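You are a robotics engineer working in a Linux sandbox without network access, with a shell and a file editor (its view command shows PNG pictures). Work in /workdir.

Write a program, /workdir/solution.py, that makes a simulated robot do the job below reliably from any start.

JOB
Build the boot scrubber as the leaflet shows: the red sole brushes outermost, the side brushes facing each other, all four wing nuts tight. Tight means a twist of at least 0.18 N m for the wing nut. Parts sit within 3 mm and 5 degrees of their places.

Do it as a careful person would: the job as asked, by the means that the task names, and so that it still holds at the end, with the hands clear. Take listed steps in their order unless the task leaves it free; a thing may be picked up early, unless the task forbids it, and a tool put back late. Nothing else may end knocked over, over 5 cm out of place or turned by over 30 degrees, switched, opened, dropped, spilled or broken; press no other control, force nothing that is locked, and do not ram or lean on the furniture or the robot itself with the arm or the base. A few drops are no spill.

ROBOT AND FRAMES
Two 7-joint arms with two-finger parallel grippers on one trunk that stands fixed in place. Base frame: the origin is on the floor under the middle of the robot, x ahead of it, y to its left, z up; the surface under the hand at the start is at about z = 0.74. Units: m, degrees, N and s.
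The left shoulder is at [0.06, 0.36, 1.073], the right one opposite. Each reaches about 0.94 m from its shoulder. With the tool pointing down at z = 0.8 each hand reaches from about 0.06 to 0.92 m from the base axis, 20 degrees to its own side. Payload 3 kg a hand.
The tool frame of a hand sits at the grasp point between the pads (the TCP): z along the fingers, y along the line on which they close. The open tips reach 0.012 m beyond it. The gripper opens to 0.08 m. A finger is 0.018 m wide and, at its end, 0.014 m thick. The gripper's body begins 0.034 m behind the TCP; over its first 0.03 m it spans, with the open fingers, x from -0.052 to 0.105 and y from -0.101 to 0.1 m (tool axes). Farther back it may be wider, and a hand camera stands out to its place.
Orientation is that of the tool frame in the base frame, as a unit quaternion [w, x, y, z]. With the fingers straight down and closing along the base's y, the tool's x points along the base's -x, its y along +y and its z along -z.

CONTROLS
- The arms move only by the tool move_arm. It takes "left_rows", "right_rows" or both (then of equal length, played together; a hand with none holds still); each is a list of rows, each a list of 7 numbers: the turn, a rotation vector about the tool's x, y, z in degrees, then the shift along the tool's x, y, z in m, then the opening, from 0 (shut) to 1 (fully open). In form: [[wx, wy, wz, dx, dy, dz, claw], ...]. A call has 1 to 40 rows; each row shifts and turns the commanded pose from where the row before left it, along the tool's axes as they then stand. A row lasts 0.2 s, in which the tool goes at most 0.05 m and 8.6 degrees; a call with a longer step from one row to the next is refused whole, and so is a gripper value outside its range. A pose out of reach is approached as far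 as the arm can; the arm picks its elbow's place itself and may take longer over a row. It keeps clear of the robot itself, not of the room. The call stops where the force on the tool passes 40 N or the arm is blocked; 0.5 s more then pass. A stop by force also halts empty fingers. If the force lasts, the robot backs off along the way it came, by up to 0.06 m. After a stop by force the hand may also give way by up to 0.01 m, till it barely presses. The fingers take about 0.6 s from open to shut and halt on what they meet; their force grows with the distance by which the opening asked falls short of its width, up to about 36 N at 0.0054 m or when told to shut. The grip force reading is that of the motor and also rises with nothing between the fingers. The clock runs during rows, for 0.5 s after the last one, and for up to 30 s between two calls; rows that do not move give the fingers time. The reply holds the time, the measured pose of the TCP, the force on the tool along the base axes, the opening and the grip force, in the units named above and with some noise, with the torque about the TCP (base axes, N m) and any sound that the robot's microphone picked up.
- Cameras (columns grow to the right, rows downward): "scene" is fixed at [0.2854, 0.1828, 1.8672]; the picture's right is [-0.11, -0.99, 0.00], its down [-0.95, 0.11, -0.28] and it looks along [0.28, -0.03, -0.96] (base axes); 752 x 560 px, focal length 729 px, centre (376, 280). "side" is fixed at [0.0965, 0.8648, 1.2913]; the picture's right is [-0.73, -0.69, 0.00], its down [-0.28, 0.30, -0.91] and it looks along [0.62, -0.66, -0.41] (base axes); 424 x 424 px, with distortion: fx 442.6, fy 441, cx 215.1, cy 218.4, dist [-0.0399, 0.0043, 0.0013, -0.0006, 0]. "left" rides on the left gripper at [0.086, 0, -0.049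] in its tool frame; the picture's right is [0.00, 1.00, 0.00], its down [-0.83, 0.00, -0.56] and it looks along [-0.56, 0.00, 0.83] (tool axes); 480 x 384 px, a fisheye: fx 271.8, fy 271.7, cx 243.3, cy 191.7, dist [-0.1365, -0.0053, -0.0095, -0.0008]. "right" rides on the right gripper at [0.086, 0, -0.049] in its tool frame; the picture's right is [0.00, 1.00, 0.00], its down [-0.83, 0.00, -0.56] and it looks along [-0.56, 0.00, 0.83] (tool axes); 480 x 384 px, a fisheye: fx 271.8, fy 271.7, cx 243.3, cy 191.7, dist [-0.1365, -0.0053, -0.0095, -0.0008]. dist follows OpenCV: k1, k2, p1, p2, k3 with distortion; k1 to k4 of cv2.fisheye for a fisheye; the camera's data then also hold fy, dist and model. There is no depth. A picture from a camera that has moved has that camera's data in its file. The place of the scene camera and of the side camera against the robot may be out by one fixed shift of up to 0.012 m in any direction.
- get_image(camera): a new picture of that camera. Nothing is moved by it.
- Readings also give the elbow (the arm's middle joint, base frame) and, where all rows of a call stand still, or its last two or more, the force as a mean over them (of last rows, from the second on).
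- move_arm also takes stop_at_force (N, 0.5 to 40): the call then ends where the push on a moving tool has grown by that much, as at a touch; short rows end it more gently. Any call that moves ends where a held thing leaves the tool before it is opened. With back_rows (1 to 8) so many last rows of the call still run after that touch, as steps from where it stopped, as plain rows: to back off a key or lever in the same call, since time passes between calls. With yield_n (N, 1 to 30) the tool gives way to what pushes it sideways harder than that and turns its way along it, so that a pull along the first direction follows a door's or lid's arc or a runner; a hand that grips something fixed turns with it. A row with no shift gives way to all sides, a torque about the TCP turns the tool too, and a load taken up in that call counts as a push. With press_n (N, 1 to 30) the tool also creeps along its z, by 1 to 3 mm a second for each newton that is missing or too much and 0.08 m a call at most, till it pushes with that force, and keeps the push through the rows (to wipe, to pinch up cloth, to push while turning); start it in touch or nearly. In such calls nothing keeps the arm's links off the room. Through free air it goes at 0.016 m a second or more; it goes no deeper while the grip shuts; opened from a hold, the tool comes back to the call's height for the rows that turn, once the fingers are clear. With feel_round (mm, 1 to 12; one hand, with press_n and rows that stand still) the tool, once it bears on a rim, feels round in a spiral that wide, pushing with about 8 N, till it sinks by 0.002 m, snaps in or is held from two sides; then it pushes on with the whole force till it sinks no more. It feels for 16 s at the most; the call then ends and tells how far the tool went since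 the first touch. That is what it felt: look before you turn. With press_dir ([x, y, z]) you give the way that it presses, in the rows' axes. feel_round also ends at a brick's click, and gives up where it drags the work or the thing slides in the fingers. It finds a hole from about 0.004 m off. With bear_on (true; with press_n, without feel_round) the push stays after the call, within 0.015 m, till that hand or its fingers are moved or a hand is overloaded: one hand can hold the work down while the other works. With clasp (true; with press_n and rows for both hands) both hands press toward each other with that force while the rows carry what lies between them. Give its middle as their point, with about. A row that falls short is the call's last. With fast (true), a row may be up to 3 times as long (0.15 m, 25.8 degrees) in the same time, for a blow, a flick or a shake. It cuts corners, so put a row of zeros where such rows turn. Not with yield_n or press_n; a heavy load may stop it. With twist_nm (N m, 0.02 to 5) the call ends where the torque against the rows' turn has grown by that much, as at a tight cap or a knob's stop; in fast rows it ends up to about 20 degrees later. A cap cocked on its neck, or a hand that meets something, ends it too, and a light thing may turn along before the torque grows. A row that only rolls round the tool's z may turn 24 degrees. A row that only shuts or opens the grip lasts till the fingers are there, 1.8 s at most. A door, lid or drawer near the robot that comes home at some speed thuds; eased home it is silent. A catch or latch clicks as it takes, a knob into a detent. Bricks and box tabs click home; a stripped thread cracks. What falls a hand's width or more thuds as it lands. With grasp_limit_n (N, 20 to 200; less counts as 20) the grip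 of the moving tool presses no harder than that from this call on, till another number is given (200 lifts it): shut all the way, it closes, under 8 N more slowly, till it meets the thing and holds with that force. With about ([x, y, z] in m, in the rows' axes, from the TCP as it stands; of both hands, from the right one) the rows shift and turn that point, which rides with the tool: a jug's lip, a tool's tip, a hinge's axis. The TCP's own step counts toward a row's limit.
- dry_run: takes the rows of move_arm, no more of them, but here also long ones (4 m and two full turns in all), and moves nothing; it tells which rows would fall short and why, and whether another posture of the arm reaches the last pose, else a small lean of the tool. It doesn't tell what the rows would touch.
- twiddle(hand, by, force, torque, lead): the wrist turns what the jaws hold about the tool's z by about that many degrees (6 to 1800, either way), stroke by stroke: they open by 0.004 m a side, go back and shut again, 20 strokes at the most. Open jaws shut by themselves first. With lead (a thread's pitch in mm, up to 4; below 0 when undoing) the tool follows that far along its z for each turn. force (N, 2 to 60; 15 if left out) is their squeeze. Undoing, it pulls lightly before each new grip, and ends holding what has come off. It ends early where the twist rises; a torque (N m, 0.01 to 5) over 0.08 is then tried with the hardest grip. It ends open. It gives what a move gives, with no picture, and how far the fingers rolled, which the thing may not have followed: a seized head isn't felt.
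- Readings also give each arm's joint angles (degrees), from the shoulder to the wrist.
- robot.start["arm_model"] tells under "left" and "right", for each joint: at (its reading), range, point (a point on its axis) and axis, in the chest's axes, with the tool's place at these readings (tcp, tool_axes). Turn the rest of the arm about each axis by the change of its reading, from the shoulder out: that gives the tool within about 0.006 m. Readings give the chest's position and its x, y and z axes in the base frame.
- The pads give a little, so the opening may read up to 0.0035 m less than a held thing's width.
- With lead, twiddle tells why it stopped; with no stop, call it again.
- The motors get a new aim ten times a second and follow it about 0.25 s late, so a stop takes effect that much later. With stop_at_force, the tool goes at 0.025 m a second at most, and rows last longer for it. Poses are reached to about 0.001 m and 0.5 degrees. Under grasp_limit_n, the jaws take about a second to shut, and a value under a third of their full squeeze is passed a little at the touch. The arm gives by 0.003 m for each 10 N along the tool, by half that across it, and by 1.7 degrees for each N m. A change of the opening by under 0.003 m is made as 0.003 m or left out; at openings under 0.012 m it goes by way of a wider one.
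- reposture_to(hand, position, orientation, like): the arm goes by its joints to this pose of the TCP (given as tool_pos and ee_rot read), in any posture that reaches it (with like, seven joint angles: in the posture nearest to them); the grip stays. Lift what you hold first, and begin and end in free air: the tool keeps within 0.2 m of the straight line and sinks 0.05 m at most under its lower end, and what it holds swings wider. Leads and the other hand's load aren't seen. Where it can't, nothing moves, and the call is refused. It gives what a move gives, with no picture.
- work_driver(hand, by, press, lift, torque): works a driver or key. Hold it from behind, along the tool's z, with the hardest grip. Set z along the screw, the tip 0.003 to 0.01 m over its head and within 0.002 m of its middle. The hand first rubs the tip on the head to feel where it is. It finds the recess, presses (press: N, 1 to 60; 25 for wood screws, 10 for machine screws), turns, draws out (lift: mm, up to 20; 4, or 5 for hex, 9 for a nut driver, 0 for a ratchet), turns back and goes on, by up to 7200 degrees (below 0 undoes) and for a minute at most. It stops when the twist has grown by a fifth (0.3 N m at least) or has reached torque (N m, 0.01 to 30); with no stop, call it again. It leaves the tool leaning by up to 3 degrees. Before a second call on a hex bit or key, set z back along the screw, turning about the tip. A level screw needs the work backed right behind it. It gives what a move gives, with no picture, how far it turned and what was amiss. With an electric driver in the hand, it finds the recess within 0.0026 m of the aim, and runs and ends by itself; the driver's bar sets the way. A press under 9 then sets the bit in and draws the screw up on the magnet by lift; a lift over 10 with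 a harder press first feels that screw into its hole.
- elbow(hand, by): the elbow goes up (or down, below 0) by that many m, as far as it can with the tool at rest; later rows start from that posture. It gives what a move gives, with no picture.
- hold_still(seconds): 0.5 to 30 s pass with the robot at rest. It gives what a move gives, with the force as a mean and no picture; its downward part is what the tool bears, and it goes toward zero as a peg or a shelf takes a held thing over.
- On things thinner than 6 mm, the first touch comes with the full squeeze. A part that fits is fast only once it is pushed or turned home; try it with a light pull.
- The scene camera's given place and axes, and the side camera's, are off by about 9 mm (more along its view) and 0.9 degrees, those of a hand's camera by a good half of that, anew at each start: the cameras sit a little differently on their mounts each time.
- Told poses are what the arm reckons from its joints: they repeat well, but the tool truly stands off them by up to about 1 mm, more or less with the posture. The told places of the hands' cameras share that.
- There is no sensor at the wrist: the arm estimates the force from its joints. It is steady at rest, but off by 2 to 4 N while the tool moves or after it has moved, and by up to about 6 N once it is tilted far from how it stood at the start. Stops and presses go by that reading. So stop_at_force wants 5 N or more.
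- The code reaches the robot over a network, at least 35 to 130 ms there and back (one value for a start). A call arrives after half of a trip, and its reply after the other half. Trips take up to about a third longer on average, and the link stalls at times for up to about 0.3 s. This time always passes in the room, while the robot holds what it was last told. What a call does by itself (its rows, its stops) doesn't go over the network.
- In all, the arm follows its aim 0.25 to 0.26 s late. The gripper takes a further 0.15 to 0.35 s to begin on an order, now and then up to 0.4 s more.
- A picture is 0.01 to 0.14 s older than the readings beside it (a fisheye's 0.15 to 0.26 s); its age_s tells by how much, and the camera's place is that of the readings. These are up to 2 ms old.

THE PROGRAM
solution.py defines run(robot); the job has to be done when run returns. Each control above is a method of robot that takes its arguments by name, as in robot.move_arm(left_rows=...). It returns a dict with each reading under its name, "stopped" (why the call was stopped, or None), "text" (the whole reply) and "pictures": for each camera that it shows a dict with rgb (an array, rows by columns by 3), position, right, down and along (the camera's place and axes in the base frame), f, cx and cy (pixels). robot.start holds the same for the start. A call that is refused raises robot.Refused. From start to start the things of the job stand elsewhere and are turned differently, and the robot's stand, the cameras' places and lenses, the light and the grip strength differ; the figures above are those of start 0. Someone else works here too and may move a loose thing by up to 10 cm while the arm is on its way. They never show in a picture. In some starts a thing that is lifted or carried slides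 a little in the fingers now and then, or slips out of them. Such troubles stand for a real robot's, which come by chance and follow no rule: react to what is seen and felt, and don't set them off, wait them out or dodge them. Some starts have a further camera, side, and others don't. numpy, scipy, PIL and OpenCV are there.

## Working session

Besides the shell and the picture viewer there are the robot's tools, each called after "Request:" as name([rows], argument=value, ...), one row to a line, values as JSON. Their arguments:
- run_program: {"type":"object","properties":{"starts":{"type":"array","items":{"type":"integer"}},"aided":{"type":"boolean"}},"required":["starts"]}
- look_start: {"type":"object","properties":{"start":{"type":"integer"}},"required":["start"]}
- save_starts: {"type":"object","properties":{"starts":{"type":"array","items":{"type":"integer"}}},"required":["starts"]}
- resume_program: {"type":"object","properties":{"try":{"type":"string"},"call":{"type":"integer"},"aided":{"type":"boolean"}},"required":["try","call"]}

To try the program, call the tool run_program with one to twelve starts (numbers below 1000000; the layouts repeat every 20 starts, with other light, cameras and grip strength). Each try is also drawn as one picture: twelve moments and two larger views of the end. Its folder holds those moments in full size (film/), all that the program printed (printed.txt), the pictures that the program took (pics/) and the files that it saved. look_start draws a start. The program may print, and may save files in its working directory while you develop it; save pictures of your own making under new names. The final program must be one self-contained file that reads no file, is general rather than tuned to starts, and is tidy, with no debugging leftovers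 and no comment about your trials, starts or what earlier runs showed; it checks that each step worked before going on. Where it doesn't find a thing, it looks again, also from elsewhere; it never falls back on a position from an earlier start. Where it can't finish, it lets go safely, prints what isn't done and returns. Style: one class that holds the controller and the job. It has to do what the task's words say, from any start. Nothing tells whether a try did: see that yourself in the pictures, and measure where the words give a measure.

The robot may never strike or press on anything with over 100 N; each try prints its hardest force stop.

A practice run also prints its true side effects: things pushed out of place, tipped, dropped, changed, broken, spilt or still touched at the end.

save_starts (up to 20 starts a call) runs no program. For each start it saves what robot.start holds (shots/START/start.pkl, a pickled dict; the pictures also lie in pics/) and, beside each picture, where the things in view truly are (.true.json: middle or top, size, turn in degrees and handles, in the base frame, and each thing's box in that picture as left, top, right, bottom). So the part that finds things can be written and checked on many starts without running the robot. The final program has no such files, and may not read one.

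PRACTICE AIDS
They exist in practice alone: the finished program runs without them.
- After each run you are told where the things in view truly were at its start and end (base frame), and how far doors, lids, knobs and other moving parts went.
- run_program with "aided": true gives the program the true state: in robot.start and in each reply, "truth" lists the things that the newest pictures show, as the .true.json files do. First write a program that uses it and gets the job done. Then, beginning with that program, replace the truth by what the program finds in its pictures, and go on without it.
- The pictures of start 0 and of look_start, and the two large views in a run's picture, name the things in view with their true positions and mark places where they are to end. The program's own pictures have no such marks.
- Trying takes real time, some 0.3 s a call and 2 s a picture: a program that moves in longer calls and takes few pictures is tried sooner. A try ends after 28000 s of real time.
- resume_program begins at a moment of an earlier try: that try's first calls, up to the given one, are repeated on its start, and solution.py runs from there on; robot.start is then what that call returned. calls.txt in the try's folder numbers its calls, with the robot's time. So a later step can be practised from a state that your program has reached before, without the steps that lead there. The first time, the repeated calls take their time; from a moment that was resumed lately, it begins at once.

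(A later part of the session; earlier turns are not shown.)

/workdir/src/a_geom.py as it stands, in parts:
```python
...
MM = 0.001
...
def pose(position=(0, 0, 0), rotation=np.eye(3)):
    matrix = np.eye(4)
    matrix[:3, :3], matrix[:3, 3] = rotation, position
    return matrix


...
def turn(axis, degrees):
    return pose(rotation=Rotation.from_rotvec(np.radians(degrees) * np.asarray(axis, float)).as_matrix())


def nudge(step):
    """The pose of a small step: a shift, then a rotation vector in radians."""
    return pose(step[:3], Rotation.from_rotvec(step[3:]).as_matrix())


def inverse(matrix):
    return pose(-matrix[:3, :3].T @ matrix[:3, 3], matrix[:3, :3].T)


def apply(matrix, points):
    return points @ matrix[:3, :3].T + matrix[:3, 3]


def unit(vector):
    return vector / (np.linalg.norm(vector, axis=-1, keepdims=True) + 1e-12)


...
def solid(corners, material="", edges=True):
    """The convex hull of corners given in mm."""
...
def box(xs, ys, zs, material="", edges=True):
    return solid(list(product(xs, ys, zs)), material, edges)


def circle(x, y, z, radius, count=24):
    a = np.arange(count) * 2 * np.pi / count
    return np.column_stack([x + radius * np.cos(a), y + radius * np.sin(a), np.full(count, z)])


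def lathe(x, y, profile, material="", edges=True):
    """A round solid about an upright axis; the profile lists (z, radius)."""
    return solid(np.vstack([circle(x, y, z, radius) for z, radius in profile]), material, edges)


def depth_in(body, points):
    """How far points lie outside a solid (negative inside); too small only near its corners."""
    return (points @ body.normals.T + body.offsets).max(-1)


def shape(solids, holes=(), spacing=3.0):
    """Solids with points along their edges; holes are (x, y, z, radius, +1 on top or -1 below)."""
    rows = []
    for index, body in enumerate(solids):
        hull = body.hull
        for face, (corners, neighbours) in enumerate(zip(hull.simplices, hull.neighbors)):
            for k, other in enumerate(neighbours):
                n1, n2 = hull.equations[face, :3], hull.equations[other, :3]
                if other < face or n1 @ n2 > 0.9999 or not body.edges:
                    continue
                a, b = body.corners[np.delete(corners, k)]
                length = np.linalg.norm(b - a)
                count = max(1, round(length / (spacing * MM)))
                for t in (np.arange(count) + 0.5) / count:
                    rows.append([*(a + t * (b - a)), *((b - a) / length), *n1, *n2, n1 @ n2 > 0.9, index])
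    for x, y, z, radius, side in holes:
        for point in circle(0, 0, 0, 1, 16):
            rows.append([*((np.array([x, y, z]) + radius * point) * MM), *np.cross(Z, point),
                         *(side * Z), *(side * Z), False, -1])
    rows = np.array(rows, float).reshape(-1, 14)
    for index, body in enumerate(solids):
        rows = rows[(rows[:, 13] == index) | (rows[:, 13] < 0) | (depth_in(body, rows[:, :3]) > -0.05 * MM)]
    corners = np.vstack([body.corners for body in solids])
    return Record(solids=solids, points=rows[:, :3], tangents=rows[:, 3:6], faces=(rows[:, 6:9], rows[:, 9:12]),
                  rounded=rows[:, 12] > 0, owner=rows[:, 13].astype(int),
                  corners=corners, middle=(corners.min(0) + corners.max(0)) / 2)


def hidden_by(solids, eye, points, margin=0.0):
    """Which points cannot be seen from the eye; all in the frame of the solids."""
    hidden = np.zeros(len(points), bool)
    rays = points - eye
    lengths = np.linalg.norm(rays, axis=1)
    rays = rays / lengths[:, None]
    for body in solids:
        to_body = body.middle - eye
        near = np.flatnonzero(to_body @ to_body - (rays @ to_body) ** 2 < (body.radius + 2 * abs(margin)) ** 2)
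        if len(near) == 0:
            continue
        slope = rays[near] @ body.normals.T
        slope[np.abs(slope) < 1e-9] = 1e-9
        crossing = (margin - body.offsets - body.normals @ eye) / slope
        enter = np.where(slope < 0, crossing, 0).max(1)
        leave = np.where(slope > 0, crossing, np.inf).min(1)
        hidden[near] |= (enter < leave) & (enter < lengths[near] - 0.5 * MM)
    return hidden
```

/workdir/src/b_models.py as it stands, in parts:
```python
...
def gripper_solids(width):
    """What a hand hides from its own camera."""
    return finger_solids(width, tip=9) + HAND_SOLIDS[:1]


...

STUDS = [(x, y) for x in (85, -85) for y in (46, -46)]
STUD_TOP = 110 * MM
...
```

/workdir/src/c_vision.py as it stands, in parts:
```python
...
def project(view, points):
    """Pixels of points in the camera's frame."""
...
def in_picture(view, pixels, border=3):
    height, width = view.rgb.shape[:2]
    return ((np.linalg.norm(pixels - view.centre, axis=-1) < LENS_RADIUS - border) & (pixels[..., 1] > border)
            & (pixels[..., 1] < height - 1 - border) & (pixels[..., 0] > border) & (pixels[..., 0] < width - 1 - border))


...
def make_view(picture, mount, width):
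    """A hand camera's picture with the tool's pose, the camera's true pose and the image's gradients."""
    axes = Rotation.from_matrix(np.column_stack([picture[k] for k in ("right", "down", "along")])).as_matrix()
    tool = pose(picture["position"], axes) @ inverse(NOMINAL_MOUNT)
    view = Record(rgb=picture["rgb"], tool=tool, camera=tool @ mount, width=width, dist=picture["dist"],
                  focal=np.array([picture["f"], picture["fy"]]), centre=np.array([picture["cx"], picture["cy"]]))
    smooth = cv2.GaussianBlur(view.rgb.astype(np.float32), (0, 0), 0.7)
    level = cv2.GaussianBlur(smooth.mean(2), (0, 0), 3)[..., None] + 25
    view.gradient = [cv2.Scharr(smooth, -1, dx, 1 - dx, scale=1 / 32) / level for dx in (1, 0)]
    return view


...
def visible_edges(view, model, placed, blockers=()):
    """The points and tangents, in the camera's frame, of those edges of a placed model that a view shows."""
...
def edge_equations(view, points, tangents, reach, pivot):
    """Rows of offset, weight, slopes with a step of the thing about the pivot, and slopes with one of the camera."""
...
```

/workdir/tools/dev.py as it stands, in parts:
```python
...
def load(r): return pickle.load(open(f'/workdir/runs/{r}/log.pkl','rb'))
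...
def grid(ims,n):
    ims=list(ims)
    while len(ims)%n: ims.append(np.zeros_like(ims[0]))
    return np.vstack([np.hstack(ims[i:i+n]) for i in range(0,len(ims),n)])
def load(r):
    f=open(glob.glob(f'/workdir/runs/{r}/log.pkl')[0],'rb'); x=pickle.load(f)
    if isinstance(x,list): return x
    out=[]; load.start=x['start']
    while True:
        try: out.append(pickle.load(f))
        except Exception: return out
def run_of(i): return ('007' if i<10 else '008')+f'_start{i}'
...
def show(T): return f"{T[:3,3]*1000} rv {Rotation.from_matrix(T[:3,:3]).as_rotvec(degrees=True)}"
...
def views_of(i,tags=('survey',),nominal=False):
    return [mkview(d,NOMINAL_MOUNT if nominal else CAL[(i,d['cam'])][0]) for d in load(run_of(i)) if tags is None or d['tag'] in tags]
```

Request:
run_program(starts=[0,3,5,6,9,10,11], aided=true)

```text
start 0: the program ran to its end; ended at 37 s after 28 calls; force stops 2, the hardest at 40 N; side effects: none; picture: runs/011_start0/film.png
truly, at the start (base frame, m): scrubber base middle [0.675, 0.065, 0.795], turned -90.0 degrees; stiff sole brush middle [0.736, 0.419, 0.765], turned -71.0 degrees; soft sole brush middle [0.488, 0.259, 0.761], turned -149.0 degrees; soft sole brush middle [0.867, 0.469, 0.753], turned -98.0 degrees; stiff sole brush middle [0.645, 0.393, 0.765], turned -88.0 degrees; clamp bar middle [0.584, -0.185, 0.754], turned 0.0 degrees; side brush middle [0.712, -0.185, 0.767], turned 0.0 degrees; clamp bar middle [0.64, -0.185, 0.754], turned 0.0 degrees; side brush middle [0.798, -0.185, 0.767], turned 0.0 degrees; spacer middle [0.552, 0.415, 0.76], turned 113.0 degrees; spacer middle [0.747, 0.271, 0.76], turned -15.0 degrees; spacer middle [0.688, 0.28, 0.76], turned 89.0 degrees; spacer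 middle [0.816, 0.208, 0.749], turned -177.0 degrees; wing nut middle [0.659, -0.341, 0.756], turned -40.0 degrees; wing nut middle [0.674, -0.295, 0.756], turned 18.0 degrees; wing nut middle [0.733, -0.32, 0.758], turned -90.0 degrees
truly, at the end (base frame, m): scrubber base middle [0.632, 0.067, 0.795], turned -89.0 degrees; stiff sole brush middle [0.736, 0.419, 0.765], turned -71.0 degrees; soft sole brush middle [0.488, 0.259, 0.761], turned -149.0 degrees; soft sole brush middle [0.867, 0.469, 0.753], turned -98.0 degrees; stiff sole brush middle [0.645, 0.393, 0.765], turned -88.0 degrees; clamp bar middle [0.584, -0.185, 0.754], turned 0.0 degrees; side brush middle [0.712, -0.185, 0.767], turned 0.0 degrees; clamp bar middle [0.64, -0.185, 0.754], turned 0.0 degrees; side brush middle [0.798, -0.185, 0.767], turned 0.0 degrees; spacer middle [0.552, 0.415, 0.76], turned 113.0 degrees; spacer middle [0.747, 0.271, 0.76], turned -15.0 degrees; spacer middle [0.688, 0.28, 0.76], turned 89.0 degrees; spacer middle [0.816, 0.208, 0.749], turned -177.0 degrees; wing nut middle [0.659, -0.341, 0.756], turned -40.0 degrees; wing nut middle [0.674, -0.295, 0.756], turned 18.0 degrees; wing nut middle [0.733, -0.32, 0.758], turned -90.0 degrees

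start 3: the program ran to its end; ended at 44 s after 28 calls; force stops 0; side effects: none; picture: runs/011_start3/film.png
truly, at the start (base frame, m): scrubber base middle [0.681, 0.02, 0.795], turned -91.0 degrees; stiff sole brush middle [0.724, 0.344, 0.765], turned -89.0 degrees; soft sole brush middle [0.501, 0.259, 0.756], turned -96.0 degrees; soft sole brush middle [0.836, 0.354, 0.764], turned 46.0 degrees; stiff sole brush middle [0.658, 0.344, 0.765], turned -89.0 degrees; clamp bar middle [0.584, -0.235, 0.754], turned 0.0 degrees; side brush middle [0.697, -0.208, 0.767], turned -3.0 degrees; clamp bar middle [0.64, -0.235, 0.754], turned 0.0 degrees; side brush middle [0.798, -0.235, 0.767], turned 0.0 degrees; spacer middle [0.542, 0.27, 0.749], turned 94.0 degrees; spacer middle [0.747, 0.198, 0.76], turned 167.0 degrees; spacer middle [0.697, 0.179, 0.76], turned 58.0 degrees; spacer middle [0.812, 0.237, 0.76], turned 92.0 degrees; wing nut middle [0.601, -0.37, 0.758], turned -90.0 degrees; wing nut middle [0.654, -0.351, 0.756], turned -18.0 degrees; wing nut middle [0.735, -0.345, 0.756], turned -76.0 degrees
truly, at the end (base frame, m): scrubber base middle [0.537, 0.02, 0.795], turned -91.0 degrees; stiff sole brush middle [0.724, 0.344, 0.765], turned -89.0 degrees; soft sole brush middle [0.501, 0.259, 0.756], turned -96.0 degrees; soft sole brush middle [0.836, 0.354, 0.764], turned 46.0 degrees; stiff sole brush middle [0.658, 0.344, 0.765], turned -89.0 degrees; clamp bar middle [0.584, -0.235, 0.754], turned 0.0 degrees; side brush middle [0.697, -0.208, 0.767], turned -3.0 degrees; clamp bar middle [0.64, -0.235, 0.754], turned 0.0 degrees; side brush middle [0.798, -0.235, 0.767], turned 0.0 degrees; spacer middle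 [0.542, 0.27, 0.749], turned 94.0 degrees; spacer middle [0.747, 0.198, 0.76], turned 167.0 degrees; spacer middle [0.697, 0.179, 0.76], turned 58.0 degrees; spacer middle [0.812, 0.237, 0.76], turned 92.0 degrees; wing nut middle [0.601, -0.37, 0.758], turned -90.0 degrees; wing nut middle [0.654, -0.351, 0.756], turned -18.0 degrees; wing nut middle [0.735, -0.345, 0.756], turned -76.0 degrees

start 5: the program ran to its end; ended at 39 s after 28 calls; force stops 0; side effects: none; picture: runs/011_start5/film.png
truly, at the start (base frame, m): scrubber base middle [0.63, -0.048, 0.795], turned -89.0 degrees; stiff sole brush middle [0.678, 0.287, 0.765], turned -90.0 degrees; soft sole brush middle [0.477, 0.284, 0.762], turned 166.0 degrees; soft sole brush middle [0.794, 0.32, 0.762], turned 106.0 degrees; stiff sole brush middle [0.612, 0.287, 0.765], turned -90.0 degrees; clamp bar middle [0.534, -0.285, 0.754], turned 0.0 degrees; side brush middle [0.662, -0.285, 0.767], turned 0.0 degrees; clamp bar middle [0.59, -0.285, 0.754], turned 0.0 degrees; side brush middle [0.748, -0.285, 0.767], turned 0.0 degrees; spacer middle [0.44, 0.224, 0.751], turned 89.0 degrees; spacer middle [0.604, 0.125, 0.76], turned -160.0 degrees; spacer middle [0.703, 0.096, 0.749], turned -9.0 degrees; spacer middle [0.523, 0.368, 0.76], turned -24.0 degrees; wing nut middle [0.724, -0.451, 0.756], turned -84.0 degrees; wing nut middle [0.588, -0.409, 0.756], turned 42.0 degrees; wing nut middle [0.671, -0.406, 0.756], turned 153.0 degrees
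truly, at the end (base frame, m): scrubber base middle [0.497, -0.05, 0.795], turned -101.0 degrees; stiff sole brush middle [0.678, 0.287, 0.765], turned -90.0 degrees; soft sole brush middle [0.477, 0.284, 0.762], turned 166.0 degrees; soft sole brush middle [0.794, 0.32, 0.762], turned 106.0 degrees; stiff sole brush middle [0.612, 0.287, 0.765], turned -90.0 degrees; clamp bar middle [0.534, -0.285, 0.754], turned 0.0 degrees; side brush middle [0.662, -0.285, 0.767], turned 0.0 degrees; clamp bar middle [0.59, -0.285, 0.754], turned 0.0 degrees; side brush middle [0.748, -0.285, 0.767], turned 0.0 degrees; spacer middle [0.44, 0.224, 0.751], turned 89.0 degrees; spacer middle [0.604, 0.125, 0.76], turned -160.0 degrees; spacer middle [0.703, 0.096, 0.749], turned -9.0 degrees; spacer middle [0.523, 0.368, 0.76], turned -24.0 degrees; wing nut middle [0.724, -0.451, 0.756], turned -84.0 degrees; wing nut middle [0.588, -0.409, 0.756], turned 42.0 degrees; wing nut middle [0.671, -0.406, 0.756], turned 153.0 degrees

start 6: the program ran to its end; ended at 37 s after 28 calls; force stops 0; side effects: none; picture: runs/011_start6/film.png
truly, at the start (base frame, m): scrubber base middle [0.684, 0.061, 0.795], turned -89.0 degrees; stiff sole brush middle [0.73, 0.39, 0.765], turned -89.0 degrees; soft sole brush middle [0.558, 0.365, 0.764], turned -51.0 degrees; soft sole brush middle [0.839, 0.435, 0.764], turned -118.0 degrees; stiff sole brush middle [0.664, 0.389, 0.765], turned -89.0 degrees; clamp bar middle [0.58, -0.179, 0.754], turned 1.0 degrees; side brush middle [0.708, -0.178, 0.767], turned 1.0 degrees; clamp bar middle [0.636, -0.179, 0.754], turned 1.0 degrees; side brush middle [0.794, -0.176, 0.767], turned 1.0 degrees; spacer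 middle [0.545, 0.251, 0.749], turned -82.0 degrees; spacer middle [0.715, 0.263, 0.76], turned 130.0 degrees; spacer middle [0.741, 0.193, 0.749], turned 6.0 degrees; spacer middle [0.854, 0.251, 0.749], turned -89.0 degrees; wing nut middle [0.834, -0.303, 0.756], turned 26.0 degrees; wing nut middle [0.671, -0.299, 0.756], turned -153.0 degrees; wing nut middle [0.738, -0.293, 0.756], turned 5.0 degrees
truly, at the end (base frame, m): scrubber base middle [0.56, 0.078, 0.795], turned -73.0 degrees; stiff sole brush middle [0.726, 0.404, 0.765], turned -92.0 degrees; soft sole brush middle [0.55, 0.384, 0.764], turned -53.0 degrees; soft sole brush middle [0.84, 0.442, 0.763], turned -120.0 degrees; stiff sole brush middle [0.661, 0.405, 0.765], turned -91.0 degrees; clamp bar middle [0.58, -0.179, 0.754], turned 1.0 degrees; side brush middle [0.708, -0.178, 0.767], turned 1.0 degrees; clamp bar middle [0.636, -0.179, 0.754], turned 1.0 degrees; side brush middle [0.794, -0.176, 0.767], turned 1.0 degrees; spacer middle [0.542, 0.252, 0.749], turned -86.0 degrees; spacer middle [0.707, 0.277, 0.76], turned 128.0 degrees; spacer middle [0.605, 0.227, 0.749], turned -1.0 degrees; spacer middle [0.854, 0.251, 0.749], turned -89.0 degrees; wing nut middle [0.834, -0.303, 0.756], turned 26.0 degrees; wing nut middle [0.671, -0.299, 0.756], turned -153.0 degrees; wing nut middle [0.738, -0.293, 0.756], turned 5.0 degrees

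start 9: the program ran to its end; ended at 37 s after 28 calls; force stops 2, the hardest at 40 N; side effects: none; picture: runs/011_start9/film.png
truly, at the start (base frame, m): scrubber base middle [0.704, 0.057, 0.795], turned 0.0 degrees; stiff sole brush middle [0.728, 0.387, 0.765], turned -90.0 degrees; soft sole brush middle [0.577, 0.278, 0.765], turned -95.0 degrees; soft sole brush middle [0.794, 0.387, 0.765], turned -90.0 degrees; stiff sole brush middle [0.667, 0.368, 0.765], turned -97.0 degrees; clamp bar middle [0.584, -0.185, 0.754], turned 0.0 degrees; side brush middle [0.712, -0.185, 0.767], turned 0.0 degrees; clamp bar middle [0.64, -0.185, 0.754], turned 0.0 degrees; side brush middle [0.798, -0.185, 0.767], turned 0.0 degrees; spacer middle [0.528, 0.452, 0.751], turned -32.0 degrees; spacer middle [0.693, 0.225, 0.76], turned -10.0 degrees; spacer middle [0.728, 0.247, 0.76], turned -90.0 degrees; spacer middle [0.788, 0.229, 0.76], turned 152.0 degrees; wing nut middle [0.601, -0.32, 0.758], turned -90.0 degrees; wing nut middle [0.675, -0.313, 0.756], turned -121.0 degrees; wing nut middle [0.733, -0.32, 0.758], turned -90.0 degrees
truly, at the end (base frame, m): scrubber base middle [0.659, 0.058, 0.795], turned 0.0 degrees; stiff sole brush middle [0.728, 0.387, 0.765], turned -90.0 degrees; soft sole brush middle [0.577, 0.278, 0.765], turned -95.0 degrees; soft sole brush middle [0.794, 0.387, 0.765], turned -90.0 degrees; stiff sole brush middle [0.667, 0.368, 0.765], turned -97.0 degrees; clamp bar middle [0.584, -0.185, 0.754], turned 0.0 degrees; side brush middle [0.712, -0.185, 0.767], turned 0.0 degrees; clamp bar middle [0.64, -0.185, 0.754], turned 0.0 degrees; side brush middle [0.798, -0.185, 0.767], turned 0.0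 degrees; spacer middle [0.528, 0.452, 0.751], turned -32.0 degrees; spacer middle [0.693, 0.225, 0.76], turned -10.0 degrees; spacer middle [0.728, 0.247, 0.76], turned -90.0 degrees; spacer middle [0.788, 0.229, 0.76], turned 152.0 degrees; wing nut middle [0.601, -0.32, 0.758], turned -90.0 degrees; wing nut middle [0.675, -0.313, 0.756], turned -121.0 degrees; wing nut middle [0.733, -0.32, 0.758], turned -90.0 degrees

start 10: the program ran to its end; ended at 43 s after 28 calls; force stops 0; side effects: none; picture: runs/011_start10/film.png
truly, at the start (base frame, m): scrubber base middle [0.706, 0.006, 0.795], turned 177.0 degrees; stiff sole brush middle [0.728, 0.337, 0.765], turned -90.0 degrees; soft sole brush middle [0.503, 0.295, 0.761], turned -168.0 degrees; soft sole brush middle [0.794, 0.337, 0.765], turned -90.0 degrees; stiff sole brush middle [0.662, 0.337, 0.765], turned -90.0 degrees; clamp bar middle [0.584, -0.235, 0.754], turned 0.0 degrees; side brush middle [0.712, -0.235, 0.767], turned 0.0 degrees; clamp bar middle [0.64, -0.235, 0.754], turned 0.0 degrees; side brush middle [0.798, -0.235, 0.767], turned 0.0 degrees; spacer middle [0.502, 0.378, 0.751], turned 155.0 degrees; spacer middle [0.665, 0.216, 0.76], turned -18.0 degrees; spacer middle [0.623, 0.173, 0.76], turned 101.0 degrees; spacer middle [0.84, 0.278, 0.751], turned -8.0 degrees; wing nut middle [0.626, -0.394, 0.756], turned -59.0 degrees; wing nut middle [0.667, -0.37, 0.758], turned -90.0 degrees; wing nut middle [0.733, -0.37, 0.758], turned -90.0 degrees
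truly, at the end (base frame, m): scrubber base middle [0.559, 0.007, 0.795], turned 177.0 degrees; stiff sole brush middle [0.728, 0.337, 0.765], turned -90.0 degrees; soft sole brush middle [0.503, 0.295, 0.761], turned -168.0 degrees; soft sole brush middle [0.794, 0.337, 0.765], turned -90.0 degrees; stiff sole brush middle [0.662, 0.337, 0.765], turned -90.0 degrees; clamp bar middle [0.584, -0.235, 0.754], turned 0.0 degrees; side brush middle [0.712, -0.235, 0.767], turned 0.0 degrees; clamp bar middle [0.64, -0.235, 0.754], turned 0.0 degrees; side brush middle [0.798, -0.235, 0.767], turned 0.0 degrees; spacer middle [0.502, 0.378, 0.751], turned 155.0 degrees; spacer middle [0.665, 0.216, 0.76], turned -18.0 degrees; spacer middle [0.623, 0.173, 0.76], turned 101.0 degrees; spacer middle [0.84, 0.278, 0.751], turned -8.0 degrees; wing nut middle [0.626, -0.394, 0.756], turned -59.0 degrees; wing nut middle [0.667, -0.37, 0.758], turned -90.0 degrees; wing nut middle [0.733, -0.37, 0.758], turned -90.0 degrees

start 11: the program ran to its end; ended at 40 s after 28 calls; force stops 0; side effects: none; picture: runs/011_start11/film.png
truly, at the start (base frame, m): scrubber base middle [0.664, 0.026, 0.795], turned -169.0 degrees; stiff sole brush middle [0.678, 0.337, 0.765], turned -90.0 degrees; soft sole brush middle [0.446, 0.302, 0.761], turned 4.0 degrees; soft sole brush middle [0.782, 0.355, 0.765], turned -121.0 degrees; stiff sole brush middle [0.612, 0.337, 0.765], turned -90.0 degrees; clamp bar middle [0.532, -0.212, 0.754], turned -174.0 degrees; side brush middle [0.662, -0.235, 0.767], turned 0.0 degrees; clamp bar middle [0.59, -0.235, 0.754], turned 0.0 degrees; side brush middle [0.748, -0.235, 0.767], turned 0.0 degrees; spacer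 middle [0.421, 0.228, 0.751], turned 55.0 degrees; spacer middle [0.638, 0.178, 0.76], turned 44.0 degrees; spacer middle [0.662, 0.215, 0.76], turned -97.0 degrees; spacer middle [0.744, 0.197, 0.76], turned -90.0 degrees; wing nut middle [0.551, -0.37, 0.758], turned -90.0 degrees; wing nut middle [0.617, -0.37, 0.758], turned -90.0 degrees; wing nut middle [0.683, -0.37, 0.758], turned -90.0 degrees
truly, at the end (base frame, m): scrubber base middle [0.521, 0.029, 0.795], turned -168.0 degrees; stiff sole brush middle [0.678, 0.337, 0.765], turned -90.0 degrees; soft sole brush middle [0.446, 0.302, 0.761], turned 4.0 degrees; soft sole brush middle [0.782, 0.355, 0.765], turned -121.0 degrees; stiff sole brush middle [0.612, 0.337, 0.765], turned -90.0 degrees; clamp bar middle [0.532, -0.212, 0.754], turned -174.0 degrees; side brush middle [0.662, -0.235, 0.767], turned 0.0 degrees; clamp bar middle [0.59, -0.235, 0.754], turned 0.0 degrees; side brush middle [0.748, -0.235, 0.767], turned 0.0 degrees; spacer middle [0.421, 0.228, 0.751], turned 55.0 degrees; spacer middle [0.638, 0.178, 0.76], turned 44.0 degrees; spacer middle [0.662, 0.215, 0.76], turned -97.0 degrees; spacer middle [0.744, 0.197, 0.76], turned -90.0 degrees; wing nut middle [0.551, -0.37, 0.758], turned -90.0 degrees; wing nut middle [0.617, -0.37, 0.758], turned -90.0 degrees; wing nut middle [0.683, -0.37, 0.758], turned -90.0 degrees
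```

```bash
cd /workdir; for s in 0 3 10 5; do cut -c1-220 runs/011_start$s/out.txt; done
```

```text
0 P left base [675.33  64.8  739.43] rv [  0.03   0.03 -89.97]
27.5 [([0.675, 0.065, 0.795], -90.0, 0)] [0.6745, 0.0654, 0.7673] [0.2, -0.3, 0.4] [0.01, 0.15, -0.08] 0.0599 0.0 None
29.7 [([0.675, 0.065, 0.795], -90.0, 0)] [0.6749, 0.065, 0.766] [-8.6, 4.1, 20.4] [0.19, 0.34, -0.08] 0.0601 0.2 None
31.7 [([0.672, 0.066, 0.795], -89.0, 0)] [0.6501, 0.0657, 0.7663] [-1.0, 0.1, 1.6] [0.1, -0.03, -0.12] 0.0599 0.0 stopped in row 7 (left hand): the force on the tool passed its limit at 40 N (the readings are from after 
34.1 [([0.634, 0.067, 0.795], -89.0, 0)] [0.61, 0.0648, 0.7663] [22.8, -2.1, 16.8] [0.35, 1.61, -0.37] 0.0599 0.1 None
35.1 [([0.633, 0.067, 0.795], -89.0, 0)] [0.6089, 0.0651, 0.7663] [0.9, 0.3, 1.6] [-0.03, 0.05, -0.04] 0.0599 0.0 stopped in row 2 (left hand): the force on the tool passed its limit at 40 N (the readings are from after 
37.3 [([0.632, 0.067, 0.795], -89.0, 0)] [0.6082, 0.0655, 0.9202] [0.6, 0.5, -0.9] [-0.12, 0.18, -0.22] 0.0599 0.1 None
real 49 s, cpu 1 s, calls 28, pics 12
3 W left base [679.89  20.16 739.77] rv [  0.02  -0.01 -90.64]
28.4 [([0.681, 0.02, 0.795], -91.0, 0)] [0.6804, 0.0195, 0.7684] [-0.8, -2.0, 0.4] [0.2, -0.11, 0.06] 0.0598 0.1 None
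34.0 [([0.681, 0.02, 0.795], -91.0, 0)] [0.6804, 0.0199, 0.7685] [-0.8, -0.5, 0.3] [0.21, -0.07, 0.04] 0.0714 0.1 None
36.6 [([0.634, 0.02, 0.795], -91.0, 0)] [0.6334, 0.0195, 0.7685] [6.7, -0.9, -3.2] [0.31, -0.08, -0.15] 0.0714 0.1 None
39.1 [([0.587, 0.021, 0.795], -91.0, 0)] [0.5845, 0.0205, 0.7685] [10.0, -0.5, -2.2] [0.39, 0.28, -0.03] 0.0714 0.1 None
41.5 [([0.537, 0.02, 0.795], -91.0, 0)] [0.5332, 0.02, 0.7685] [3.9, 0.3, -1.7] [0.34, -0.34, -0.09] 0.0717 0.1 None
44.2 [([0.537, 0.02, 0.795], -91.0, 0)] [0.5315, 0.0187, 0.9207] [-0.8, 0.4, -0.8] [-0.09, -0.17, -0.15] 0.0616 0.1 None
real 59 s, cpu 1 s, calls 28, pics 12
10 W left base [706.92   5.26 740.  ] rv [ -0.01   0.03 177.04]
27.4 [([0.706, 0.006, 0.795], 177.0, 0)] [0.706, 0.005, 0.7677] [0.0, -0.1, 2.2] [0.14, 0.03, 0.04] 0.06 0.1 None
33.1 [([0.706, 0.006, 0.795], 177.0, 0)] [0.7059, 0.005, 0.7676] [0.6, -0.3, 2.2] [0.16, 0.0, 0.07] 0.0712 0.2 None
35.6 [([0.66, 0.009, 0.795], 177.0, 0)] [0.6596, 0.0074, 0.7674] [10.1, 3.4, -1.4] [0.19, 0.3, 0.06] 0.0712 0.1 None
38.0 [([0.61, 0.007, 0.795], 177.0, 0)] [0.6097, 0.0062, 0.7672] [8.8, 0.3, -1.4] [0.21, 0.26, 0.02] 0.0712 0.0 None
40.5 [([0.559, 0.007, 0.795], 177.0, 0)] [0.5589, 0.0059, 0.7672] [8.3, 1.6, -1.3] [0.3, 0.21, -0.05] 0.0712 0.1 None
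43.2 [([0.559, 0.007, 0.795], 177.0, 0)] [0.5558, 0.0039, 0.9201] [-0.3, 0.0, -0.1] [0.03, 0.01, -0.04] 0.0616 0.1 None
real 59 s, cpu 1 s, calls 28, pics 12
5 R right base [630.24 -48.77 739.79] rv [ -0.07   0.06 -88.78]
26.6 [([0.63, -0.048, 0.795], -89.0, 0)] [0.6307, -0.1023, 0.7671] [1.6, -0.4, 2.2] [-0.07, 0.23, 0.05] 0.0295 0.0 None
27.7 [([0.63, -0.048, 0.795], -89.0, 0)] [0.631, -0.1023, 0.7674] [2.1, -0.2, 2.0] [-0.08, -0.08, -0.02] 0.0189 42.0 None
30.3 [([0.587, -0.049, 0.795], -93.0, 0)] [0.5841, -0.104, 0.7676] [11.8, -1.4, -0.2] [0.16, 0.27, -0.61] 0.0194 41.7 None
32.8 [([0.542, -0.049, 0.795], -98.0, 0)] [0.535, -0.1034, 0.7678] [13.9, -1.8, 0.9] [0.26, 0.31, -0.61] 0.0204 42.3 None
35.4 [([0.497, -0.05, 0.795], -101.0, 0)] [0.4855, -0.1032, 0.7679] [12.3, -1.4, 1.5] [0.07, 0.22, -0.69] 0.0212 42.4 None
38.5 [([0.497, -0.05, 0.795], -101.0, 0)] [0.4811, -0.1017, 0.9193] [2.1, -0.2, -1.3] [0.02, 0.19, -0.01] 0.03 0.1 None
real 50 s, cpu 1 s, calls 28, pics 12
```

```bash
cd /workdir; python - <<'E'
import re
a=open('src/a_geom.py').read()
a=a.replace('''def apply(matrix, points):
    return points @ matrix[:3, :3].T + matrix[:3, 3]
''','''def apply(matrix, points):
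    """Points moved by a pose, or by each of a stack of poses."""
    offset = matrix[..., :3, 3]
    return points @ np.swapaxes(matrix[..., :3, :3], -1, -2) + (offset if matrix.ndim == 2 else offset[:, None])
''')
a=a.replace('''    """The pose of a small step: a shift, then a rotation vector in radians."""
    return pose(step[:3], Rotation.from_rotvec(step[3:]).as_matrix())
''','''    """The pose of a step (a shift, then a rotation vector in radians), or of each of a stack of steps."""
    step = np.array(step, float)
    matrix = np.broadcast_to(np.eye(4), step.shape[:-1] + (4, 4)).copy()
    matrix[..., :3, :3], matrix[..., :3, 3] = Rotation.from_rotvec(step[..., 3:]).as_matrix(), step[..., :3]
    return matrix
''')
i=a.index('def shape(solids'); j=a.index('def hidden_by')
a=a[:i]+'''def edge_rows(solids, spacing):
    """Rows of point, tangent, the normals of both faces, whether the edge is a rounded one, and its solid."""
    rows = []
    for index, body in enumerate(solids):
        hull = body.hull
        for face, (corners, neighbours) in enumerate(zip(hull.simplices, hull.neighbors)):
            for k, other in enumerate(neighbours):
                n1, n2 = hull.equations[face, :3], hull.equations[other, :3]
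                if other < face or n1 @ n2 > 0.9999 or not body.edges:
                    continue
                a, b = body.corners[np.delete(corners, k)]
                count = max(1, round(np.linalg.norm(b - a) / (spacing * MM)))
                rows += [[*(a + t * (b - a)), *unit(b - a), *n1, *n2, n1 @ n2 > 0.9, index] for t in (np.arange(count) + 0.5) / count]
    return exposed(solids, np.array(rows))


def face_rows(solids, count):
    """Rows like those of edges, for about that many points spread evenly over the faces."""
    triangles = np.vstack([body.corners[body.hull.simplices] for body in solids])
    normals = np.vstack([body.hull.equations[:, :3] for body in solids])
    owners = np.concatenate([[index] * len(body.hull.simplices) for index, body in enumerate(solids)])
    areas = np.cumsum(np.linalg.norm(np.cross(triangles[:, 1] - triangles[:, 0], triangles[:, 2] - triangles[:, 0]), axis=1))
    which = np.searchsorted(areas, (np.arange(count) + 0.5) / count * areas[-1])
    u, v = (np.arange(count) * [[0.7548777], [0.5698403]] + 0.5) % 1
    points = (np.column_stack([1 - u ** 0.5, u ** 0.5 * v, u ** 0.5 * (1 - v)])[..., None] * triangles[which]).sum(1)
    return exposed(solids, np.column_stack([points, normals[which], normals[which], normals[which], np.zeros(count), owners[which]]))


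def exposed(solids, rows):
    lifted = rows[:, :3] + 0.1 * MM * (rows[:, 6:9] + rows[:, 9:12])
    return rows[np.all([depth_in(body, lifted) > 0 for body in solids], axis=0)]


def shape(solids, holes=(), spacing=3.0, rests=(), symmetries=(), fittings=()):
    """A thing's solids with points on their edges and faces.

    Holes are (x, y, z, radius, +1 on top or -1 below), rests are the attitudes in which it can lie, symmetries are
    the turns about its middle that leave it the same, and fittings are solids that count only as obstacles.
    """
    edges, faces = edge_rows(solids, spacing), face_rows(solids, 160)
    rim = edges[np.random.default_rng(0).permutation(len(edges))[:120]]
    rim[:, :3] += unit(rim[:, 6:9] + rim[:, 9:12]) * (spacing + 1) * MM
    patches = np.vstack([faces, rim])
    patches = patches[[bool(solids[int(index)].material) for index in patches[:, 13]]]
    for x, y, z, radius, side in holes:
        edges = np.vstack([edges] + [[*((np.array([x, y, z]) + radius * point) * MM), *np.cross(Z, point), *(side * Z), *(side * Z), 0, -1]
                                     for point in circle(0, 0, 0, 1, 16)])
    corners = np.vstack([body.corners for body in solids])
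    middle = (corners.min(0) + corners.max(0)) / 2
    return Record(solids=solids, obstacles=[*solids, *fittings], corners=corners, middle=middle, size=np.ptp(corners, axis=0),
                  points=edges[:, :3], tangents=edges[:, 3:6], faces=(edges[:, 6:9], edges[:, 9:12]), rounded=edges[:, 12] > 0,
                  patches=patches.astype(np.float32), materials=[solids[int(index)].material for index in patches[:, 13]],
                  rests=[np.eye(4), *rests], symmetries=[pose(middle) @ s @ pose(-middle) for s in (np.eye(4), *symmetries)])


'''+a[j:]
open('src/a_geom.py','w').write(a)

b=open('src/b_models.py').read()
i=b.index('STUDS = [')
b=b[:i]+'''BASE, YELLOW, RED, BAR, SPACER, SIDE, NUT = (
    "base", "yellow sole brush", "red sole brush", "clamp bar", "spacer", "side brush", "wing nut")
LEAFLET, MAT = "leaflet", "mat"
STUDS = [(x, y) for x in (85, -85) for y in (46, -46)]
SLOTS = (23, -23, 69, -69)
STUD_TOP = 110 * MM
WING = ((5, 2), (10, 2), (17, 11.5), (16, 17.7), (13, 19), (9, 18), (6.5, 11.3), (5, 9))
HALF_TURNS = [turn(axis, 180) for axis in (X, Y, Z)]
ON_SIDE = turn(X, 90)


def bores(xs, radius, height):
    return [(x, 0, z, radius, side) for x in xs for z, side in ((0, -1), (height, 1))]


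def sole_brush(block, bristles):
    return shape([box((-95, 95), (-13, 13), (0, 14), block), box((-66, 66), (-12, 12), (14, 32), bristles, False)],
                 rests=[ON_SIDE, turn(X, 180)], symmetries=HALF_TURNS[2:])


SHAPES = {
    BASE: shape([box((-114.6, 114.6), (-99.6, 99.6), (1, 11.7), "green")]
                + [lathe(x, y, [(91.7, 2.9), (109, 2.9)]) for x, y in STUDS]
                + [lathe(x, y, [(11.7, 3), (91.7, 3)], edges=False) for x, y in STUDS], symmetries=HALF_TURNS[2:],
                fittings=[box((-115, 115), (-100, 100), (0, 14))] + [lathe(x, y, [(14, 3), (110, 3)]) for x, y in STUDS]
                + [box((s * 50, s * 65), (y + t * 14, y + t * 17), (14, 22)) for y in SLOTS for s in (1, -1) for t in (1, -1)]
                + [box((s * 96, s * 100), (y - 9, y + 9), (14, 22)) for y in SLOTS for s in (1, -1)]),
    YELLOW: sole_brush("yellow", "pale"),
    RED: sole_brush("red", "black"),
    BAR: shape([box((-85, 85), (-12.2, 12.2), (0, 10), "grey")], bores((46, -46), 3.3, 10), rests=[ON_SIDE], symmetries=HALF_TURNS),
    SPACER: shape([lathe(0, 0, [(0, 8.8), (22, 8.8)], "dark")], bores((0,), 3.2, 22), 2, [ON_SIDE], HALF_TURNS[:1]),
    SIDE: shape([box((-85, 85), (-12.2, 12.2), (0, 36), "tan"), box((-79, 79), (12.2, 40), (3, 33), "brown", False)],
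                bores((46, -46), 3.4, 36), rests=[ON_SIDE, turn(X, -90)], symmetries=HALF_TURNS[1:2]),
    NUT: shape([lathe(0, 0, [(0, 7.1), (11.5, 7.1)], "steel")]
               + [solid([(s * x, y, z) for x, z in WING for y in (1.5, -1.5)], "steel") for s in (1, -1)],
               bores((0,), 2.9, 11.5), 2, [ON_SIDE, turn(X, 135), turn(X, 180), turn(Y, 45)], HALF_TURNS[2:]),
    LEAFLET: shape([solid([(x + back, y, z) for x, z in ((2, 3), (112, 194)) for y in (-210, 210) for back in (0, 1)], "paper")], spacing=8,
                   fittings=[solid([(x, y, z) for x, z in ((-3, 0), (157, 280), (230, 0)) for y in (-212, 212)])]),
    MAT: shape([box((-134, 134), (-138, 138), (0, 8.7), "mat")], spacing=8, symmetries=HALF_TURNS[2:]),
}
'''
open('src/b_models.py','w').write(b)
E
cat > src/d_find.py <<'E'


# ---------------------------------------------------------------- finding things by their colours

# Middle and spread of red against green, blue against green and brightness, as logarithms relative to the table's wood.
COLOURS = {
    "wood": (0.0, 0.005, -0.1, 0.04, 0.035, 0.35), "mat": (-0.02, 0.14, -0.5, 0.04, 0.045, 0.3),
    "tan": (-0.01, -0.09, 0.0, 0.04, 0.045, 0.35), "green": (-0.66, 0.14, -0.5, 0.14, 0.08, 0.45),
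    "brown": (0.07, 0.02, -1.1, 0.06, 0.1, 0.35), "yellow": (-0.01, -1.2, -0.3, 0.09, 0.35, 0.45),
    "red": (0.85, 0.27, -0.6, 0.18, 0.1, 0.4), "black": (0.0, 0.45, -1.8, 0.3, 0.15, 0.35),
    "pale": (-0.18, 0.2, -0.35, 0.06, 0.08, 0.35), "grey": (-0.25, 0.31, 0.15, 0.05, 0.06, 0.35),
    "steel": (-0.23, 0.33, -0.35, 0.06, 0.07, 0.4), "dark": (-0.24, 0.43, -1.0, 0.08, 0.08, 0.3),
    "paper": (-0.22, 0.22, 0.4, 0.05, 0.07, 0.3),
}
CHANNEL = {name: index for index, name in enumerate(COLOURS)}
GROUNDS = [CHANNEL[name] for name in ("wood", "mat", "tan", "green")]
NEUTRALS = ("black", "pale", "grey", "steel", "dark", "paper", "")


def log_colours(rgb):
    red, green, blue = np.log(cv2.GaussianBlur(rgb.astype(np.float32), (0, 0), 0.8) + 6).transpose(2, 0, 1)
    return np.dstack([red - green, blue - green, (red + green + blue) / 3])


def wood_colour(rgb):
    colours = log_colours(rgb).reshape(-1, 3)[::7]
    colours = colours[(np.abs(colours[:, 0] - 0.28) < 0.18) & (np.abs(colours[:, 1] + 0.42) < 0.2)]
    return np.median(colours[colours[:, 2] > np.median(colours[:, 2])], axis=0)


def classify(rgb, wood):
    """For each material, how surely each pixel shows it rather than what things lie on, from 0 to 255."""
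    red, blue, light = (log_colours(rgb) - wood).transpose(2, 0, 1).astype(np.float32)
    features = (red, blue - 0.12 * light, light)
    fits = np.array([1 / (1 + sum(((f - middle) / spread) ** 2 for f, middle, spread in zip(features, row, row[3:])) / 8)
                     for row in COLOURS.values()]) ** 2
    fits = fits * fits * fits
    others = np.repeat(fits[GROUNDS].sum(0, keepdims=True), len(fits), axis=0)
    others[GROUNDS] -= fits[GROUNDS]
    return (255 * fits / (fits + others + 0.01)).astype(np.uint8)


def covered(view, blockers, margin):
    """The mask of those pixels of a view in which lists of solids, each with its pose, would show."""
    height, width = view.rgb.shape[:2]
    flat = (np.dstack(np.meshgrid(np.arange(1.5, width, 4), np.arange(1.5, height, 4))).reshape(-1, 2) - view.centre) / view.focal
    angles = np.linspace(0, 1.3, 60)
    radii = (project(view, np.column_stack([np.sin(angles), 0 * angles, np.cos(angles)]))[:, 0] - view.centre[0]) / view.focal[0]
    angles = np.interp(np.linalg.norm(flat, axis=1), radii, angles)[:, None]
    rays = np.hstack([unit(flat) * np.sin(angles), np.cos(angles)])
    mask = np.zeros(len(rays), bool)
    for solids, where in blockers:
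        camera = inverse(where) @ view.camera
        mask |= hidden_by(solids, camera[:3, 3], apply(camera, rays), margin)
    return cv2.resize(mask.reshape(height // 4, -1).astype(np.uint8) * 255, (width, height)) > 127


def read_colours(view, wood):
    height, width = view.rgb.shape[:2]
    view.colours = classify(view.rgb, wood)
    view.clear = in_picture(view, np.dstack(np.meshgrid(np.arange(width), np.arange(height))))
    view.clear &= ~covered(view, [(gripper_solids(round(view.width, 3)), view.tool), *view.held], 2 * MM)


def without(view, things, materials):
    """The view with the colours taken out that known things would lend to these materials."""
    alike = set(materials) | (set(NEUTRALS) if set(materials) & set(NEUTRALS) else set())
    solids = [([body for body in thing.model.solids if body.material in alike], thing.pose) for thing in things]
    return Record(**{**vars(view), "colours": view.colours * ~covered(view, solids, 1.5 * MM)})


def colours_at(view, points, channels):
    """How surely the view shows points of its frame in those materials, and whether it shows them at all."""
    height, width = view.clear.shape
    pixels = (project(view, points) + 0.5).astype(np.int32)
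    index = np.clip(pixels[..., 1], 0, height - 1) * width + np.clip(pixels[..., 0], 0, width - 1)
    return view.colours.take(index + channels * (height * width)) / np.float32(255), view.clear.take(index)


def colour_plan(views, points, material):
    """How surely points are of a material, by the views that see them from nearest and from most nearly above."""
    total, weight = 0, 1e-3
    for view in views:
        rays = points - view.camera[:3, 3]
        value, seen = colours_at(view, rays @ view.camera[:3, :3], CHANNEL[material])
        share = seen * (rays[..., 2] ** 2 / (rays ** 2).sum(-1)) ** 4
        total, weight = total + share * value, weight + share
    return total / weight


def likeness(views, model, poses):
    """For each pose, how well the views show the model's materials on its faces and not around them, from 0 to 1."""
    if len(poses) > 1000:
        return np.concatenate([likeness(views, model, part) for part in np.array_split(poses, len(poses) // 1000 + 1)])
    points, normals = model.patches[:, :3], (model.patches[:, 6:9], model.patches[:, 9:12])
    around = (normals[0] != normals[1]).any(1)
    channels = np.array([CHANNEL[name] for name in model.materials], np.int32)
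    groups = np.column_stack([around] + [(channels == c) & ~around for c in np.unique(channels)]).astype(np.float32)
    total = weight = 0
    for view in views:
        local = (inverse(view.camera) @ poses).astype(np.float32)
        eye = -(local[:, :3, 3, None] * local[:, :3, :3]).sum(1)
        span = np.linalg.norm(eye - model.middle, axis=1, keepdims=True).astype(np.float32)
        f1, f2 = (eye @ n.T - (points * n).sum(1) for n in normals)
        value, seen = colours_at(view, apply(local, points), channels)
        share = np.where(around, f1 * f2 < 0, np.maximum(f1, 0) / span) * seen / span ** 3
        total, weight = total + (share * value) @ groups, weight + share @ groups
    faces = total[:, 1:] / (weight[:, 1:] + 0.05 * weight[:, 1:].sum(1, keepdims=True) + 20)
    return faces.prod(1) ** (1 / faces.shape[1]) * (1 - total[:, 0] / (weight[:, 0] + 1))


def edge_support(views, model, placed, blockers=()):
    """The share of the model's edges that the views show where they should be."""
    rows = np.vstack([edge_equations(view, *visible_edges(view, model, placed, blockers), 1, placed[:3, 3]) for view in views])
    share = np.linalg.norm(rows[:, 2:5], axis=1) ** 2
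    return float(share @ (rows[:, 1] * np.exp(-0.5 * rows[:, 0] ** 2)) / (share.sum() + 1e7))
E
sed -i 's/width=width, dist=picture\["dist"\],/width=width, held=[], dist=picture["dist"],/' src/c_vision.py
python - <<'E'
a=open('/workdir/src/c_vision.py').read()
a=a.replace('focal=np.array([picture["f"], picture["fy"]]), centre=np.array([picture["cx"], picture["cy"]]))','focal=np.float32([picture["f"], picture["fy"]]), centre=np.float32([picture["cx"], picture["cy"]]))')
a=a.replace('dist=picture["dist"]','dist=np.float32(picture["dist"])')
open('/workdir/src/c_vision.py','w').write(a)
E
cat >> tools/dev.py <<'E'
def cviews(i,tags=('survey',),nominal=False):
    W={}
    for d in load(run_of(i)):
        if d['tag']=='survey': W.setdefault(d['cam'],[]).append(wood_colour(d['rgb']))
    V=views_of(i,tags,nominal)
    for v in V: read_colours(v,np.median(W[v.hand],0))
    return V
def classpic(v):
    cols=dict(wood=(60,100,140),mat=(40,50,70),tan=(255,0,255),green=(0,160,0),brown=(0,60,255),yellow=(0,255,255),red=(0,0,160),black=(160,0,0),pale=(150,255,150),grey=(255,255,255),steel=(255,255,0),dark=(255,100,0),paper=(200,200,255))
    c=v.colours.astype(np.float32)/255; k=c.argmax(0)
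    return (np.array([cols[n] for n in COLOURS])[k]*c.max(0)[...,None]*(.4+.6*v.clear[...,None])).astype(np.uint8)
E
cat > /tmp/a.py <<'E'
import sys; sys.path.insert(0,'/workdir/tools')
from dev import *
ims=[]
for i in (0,8,12,18):
    t=time.time(); V=cviews(i); print(time.time()-t)
    ims+=[classpic(V[k]) for k in (1,2,5,6)]
cv2.imwrite('v/a.png',grid(ims,4))
E
python /tmp/a.py
```

```text
0.39780640602111816
0.3335864543914795
0.31589531898498535
0.3503568172454834
```

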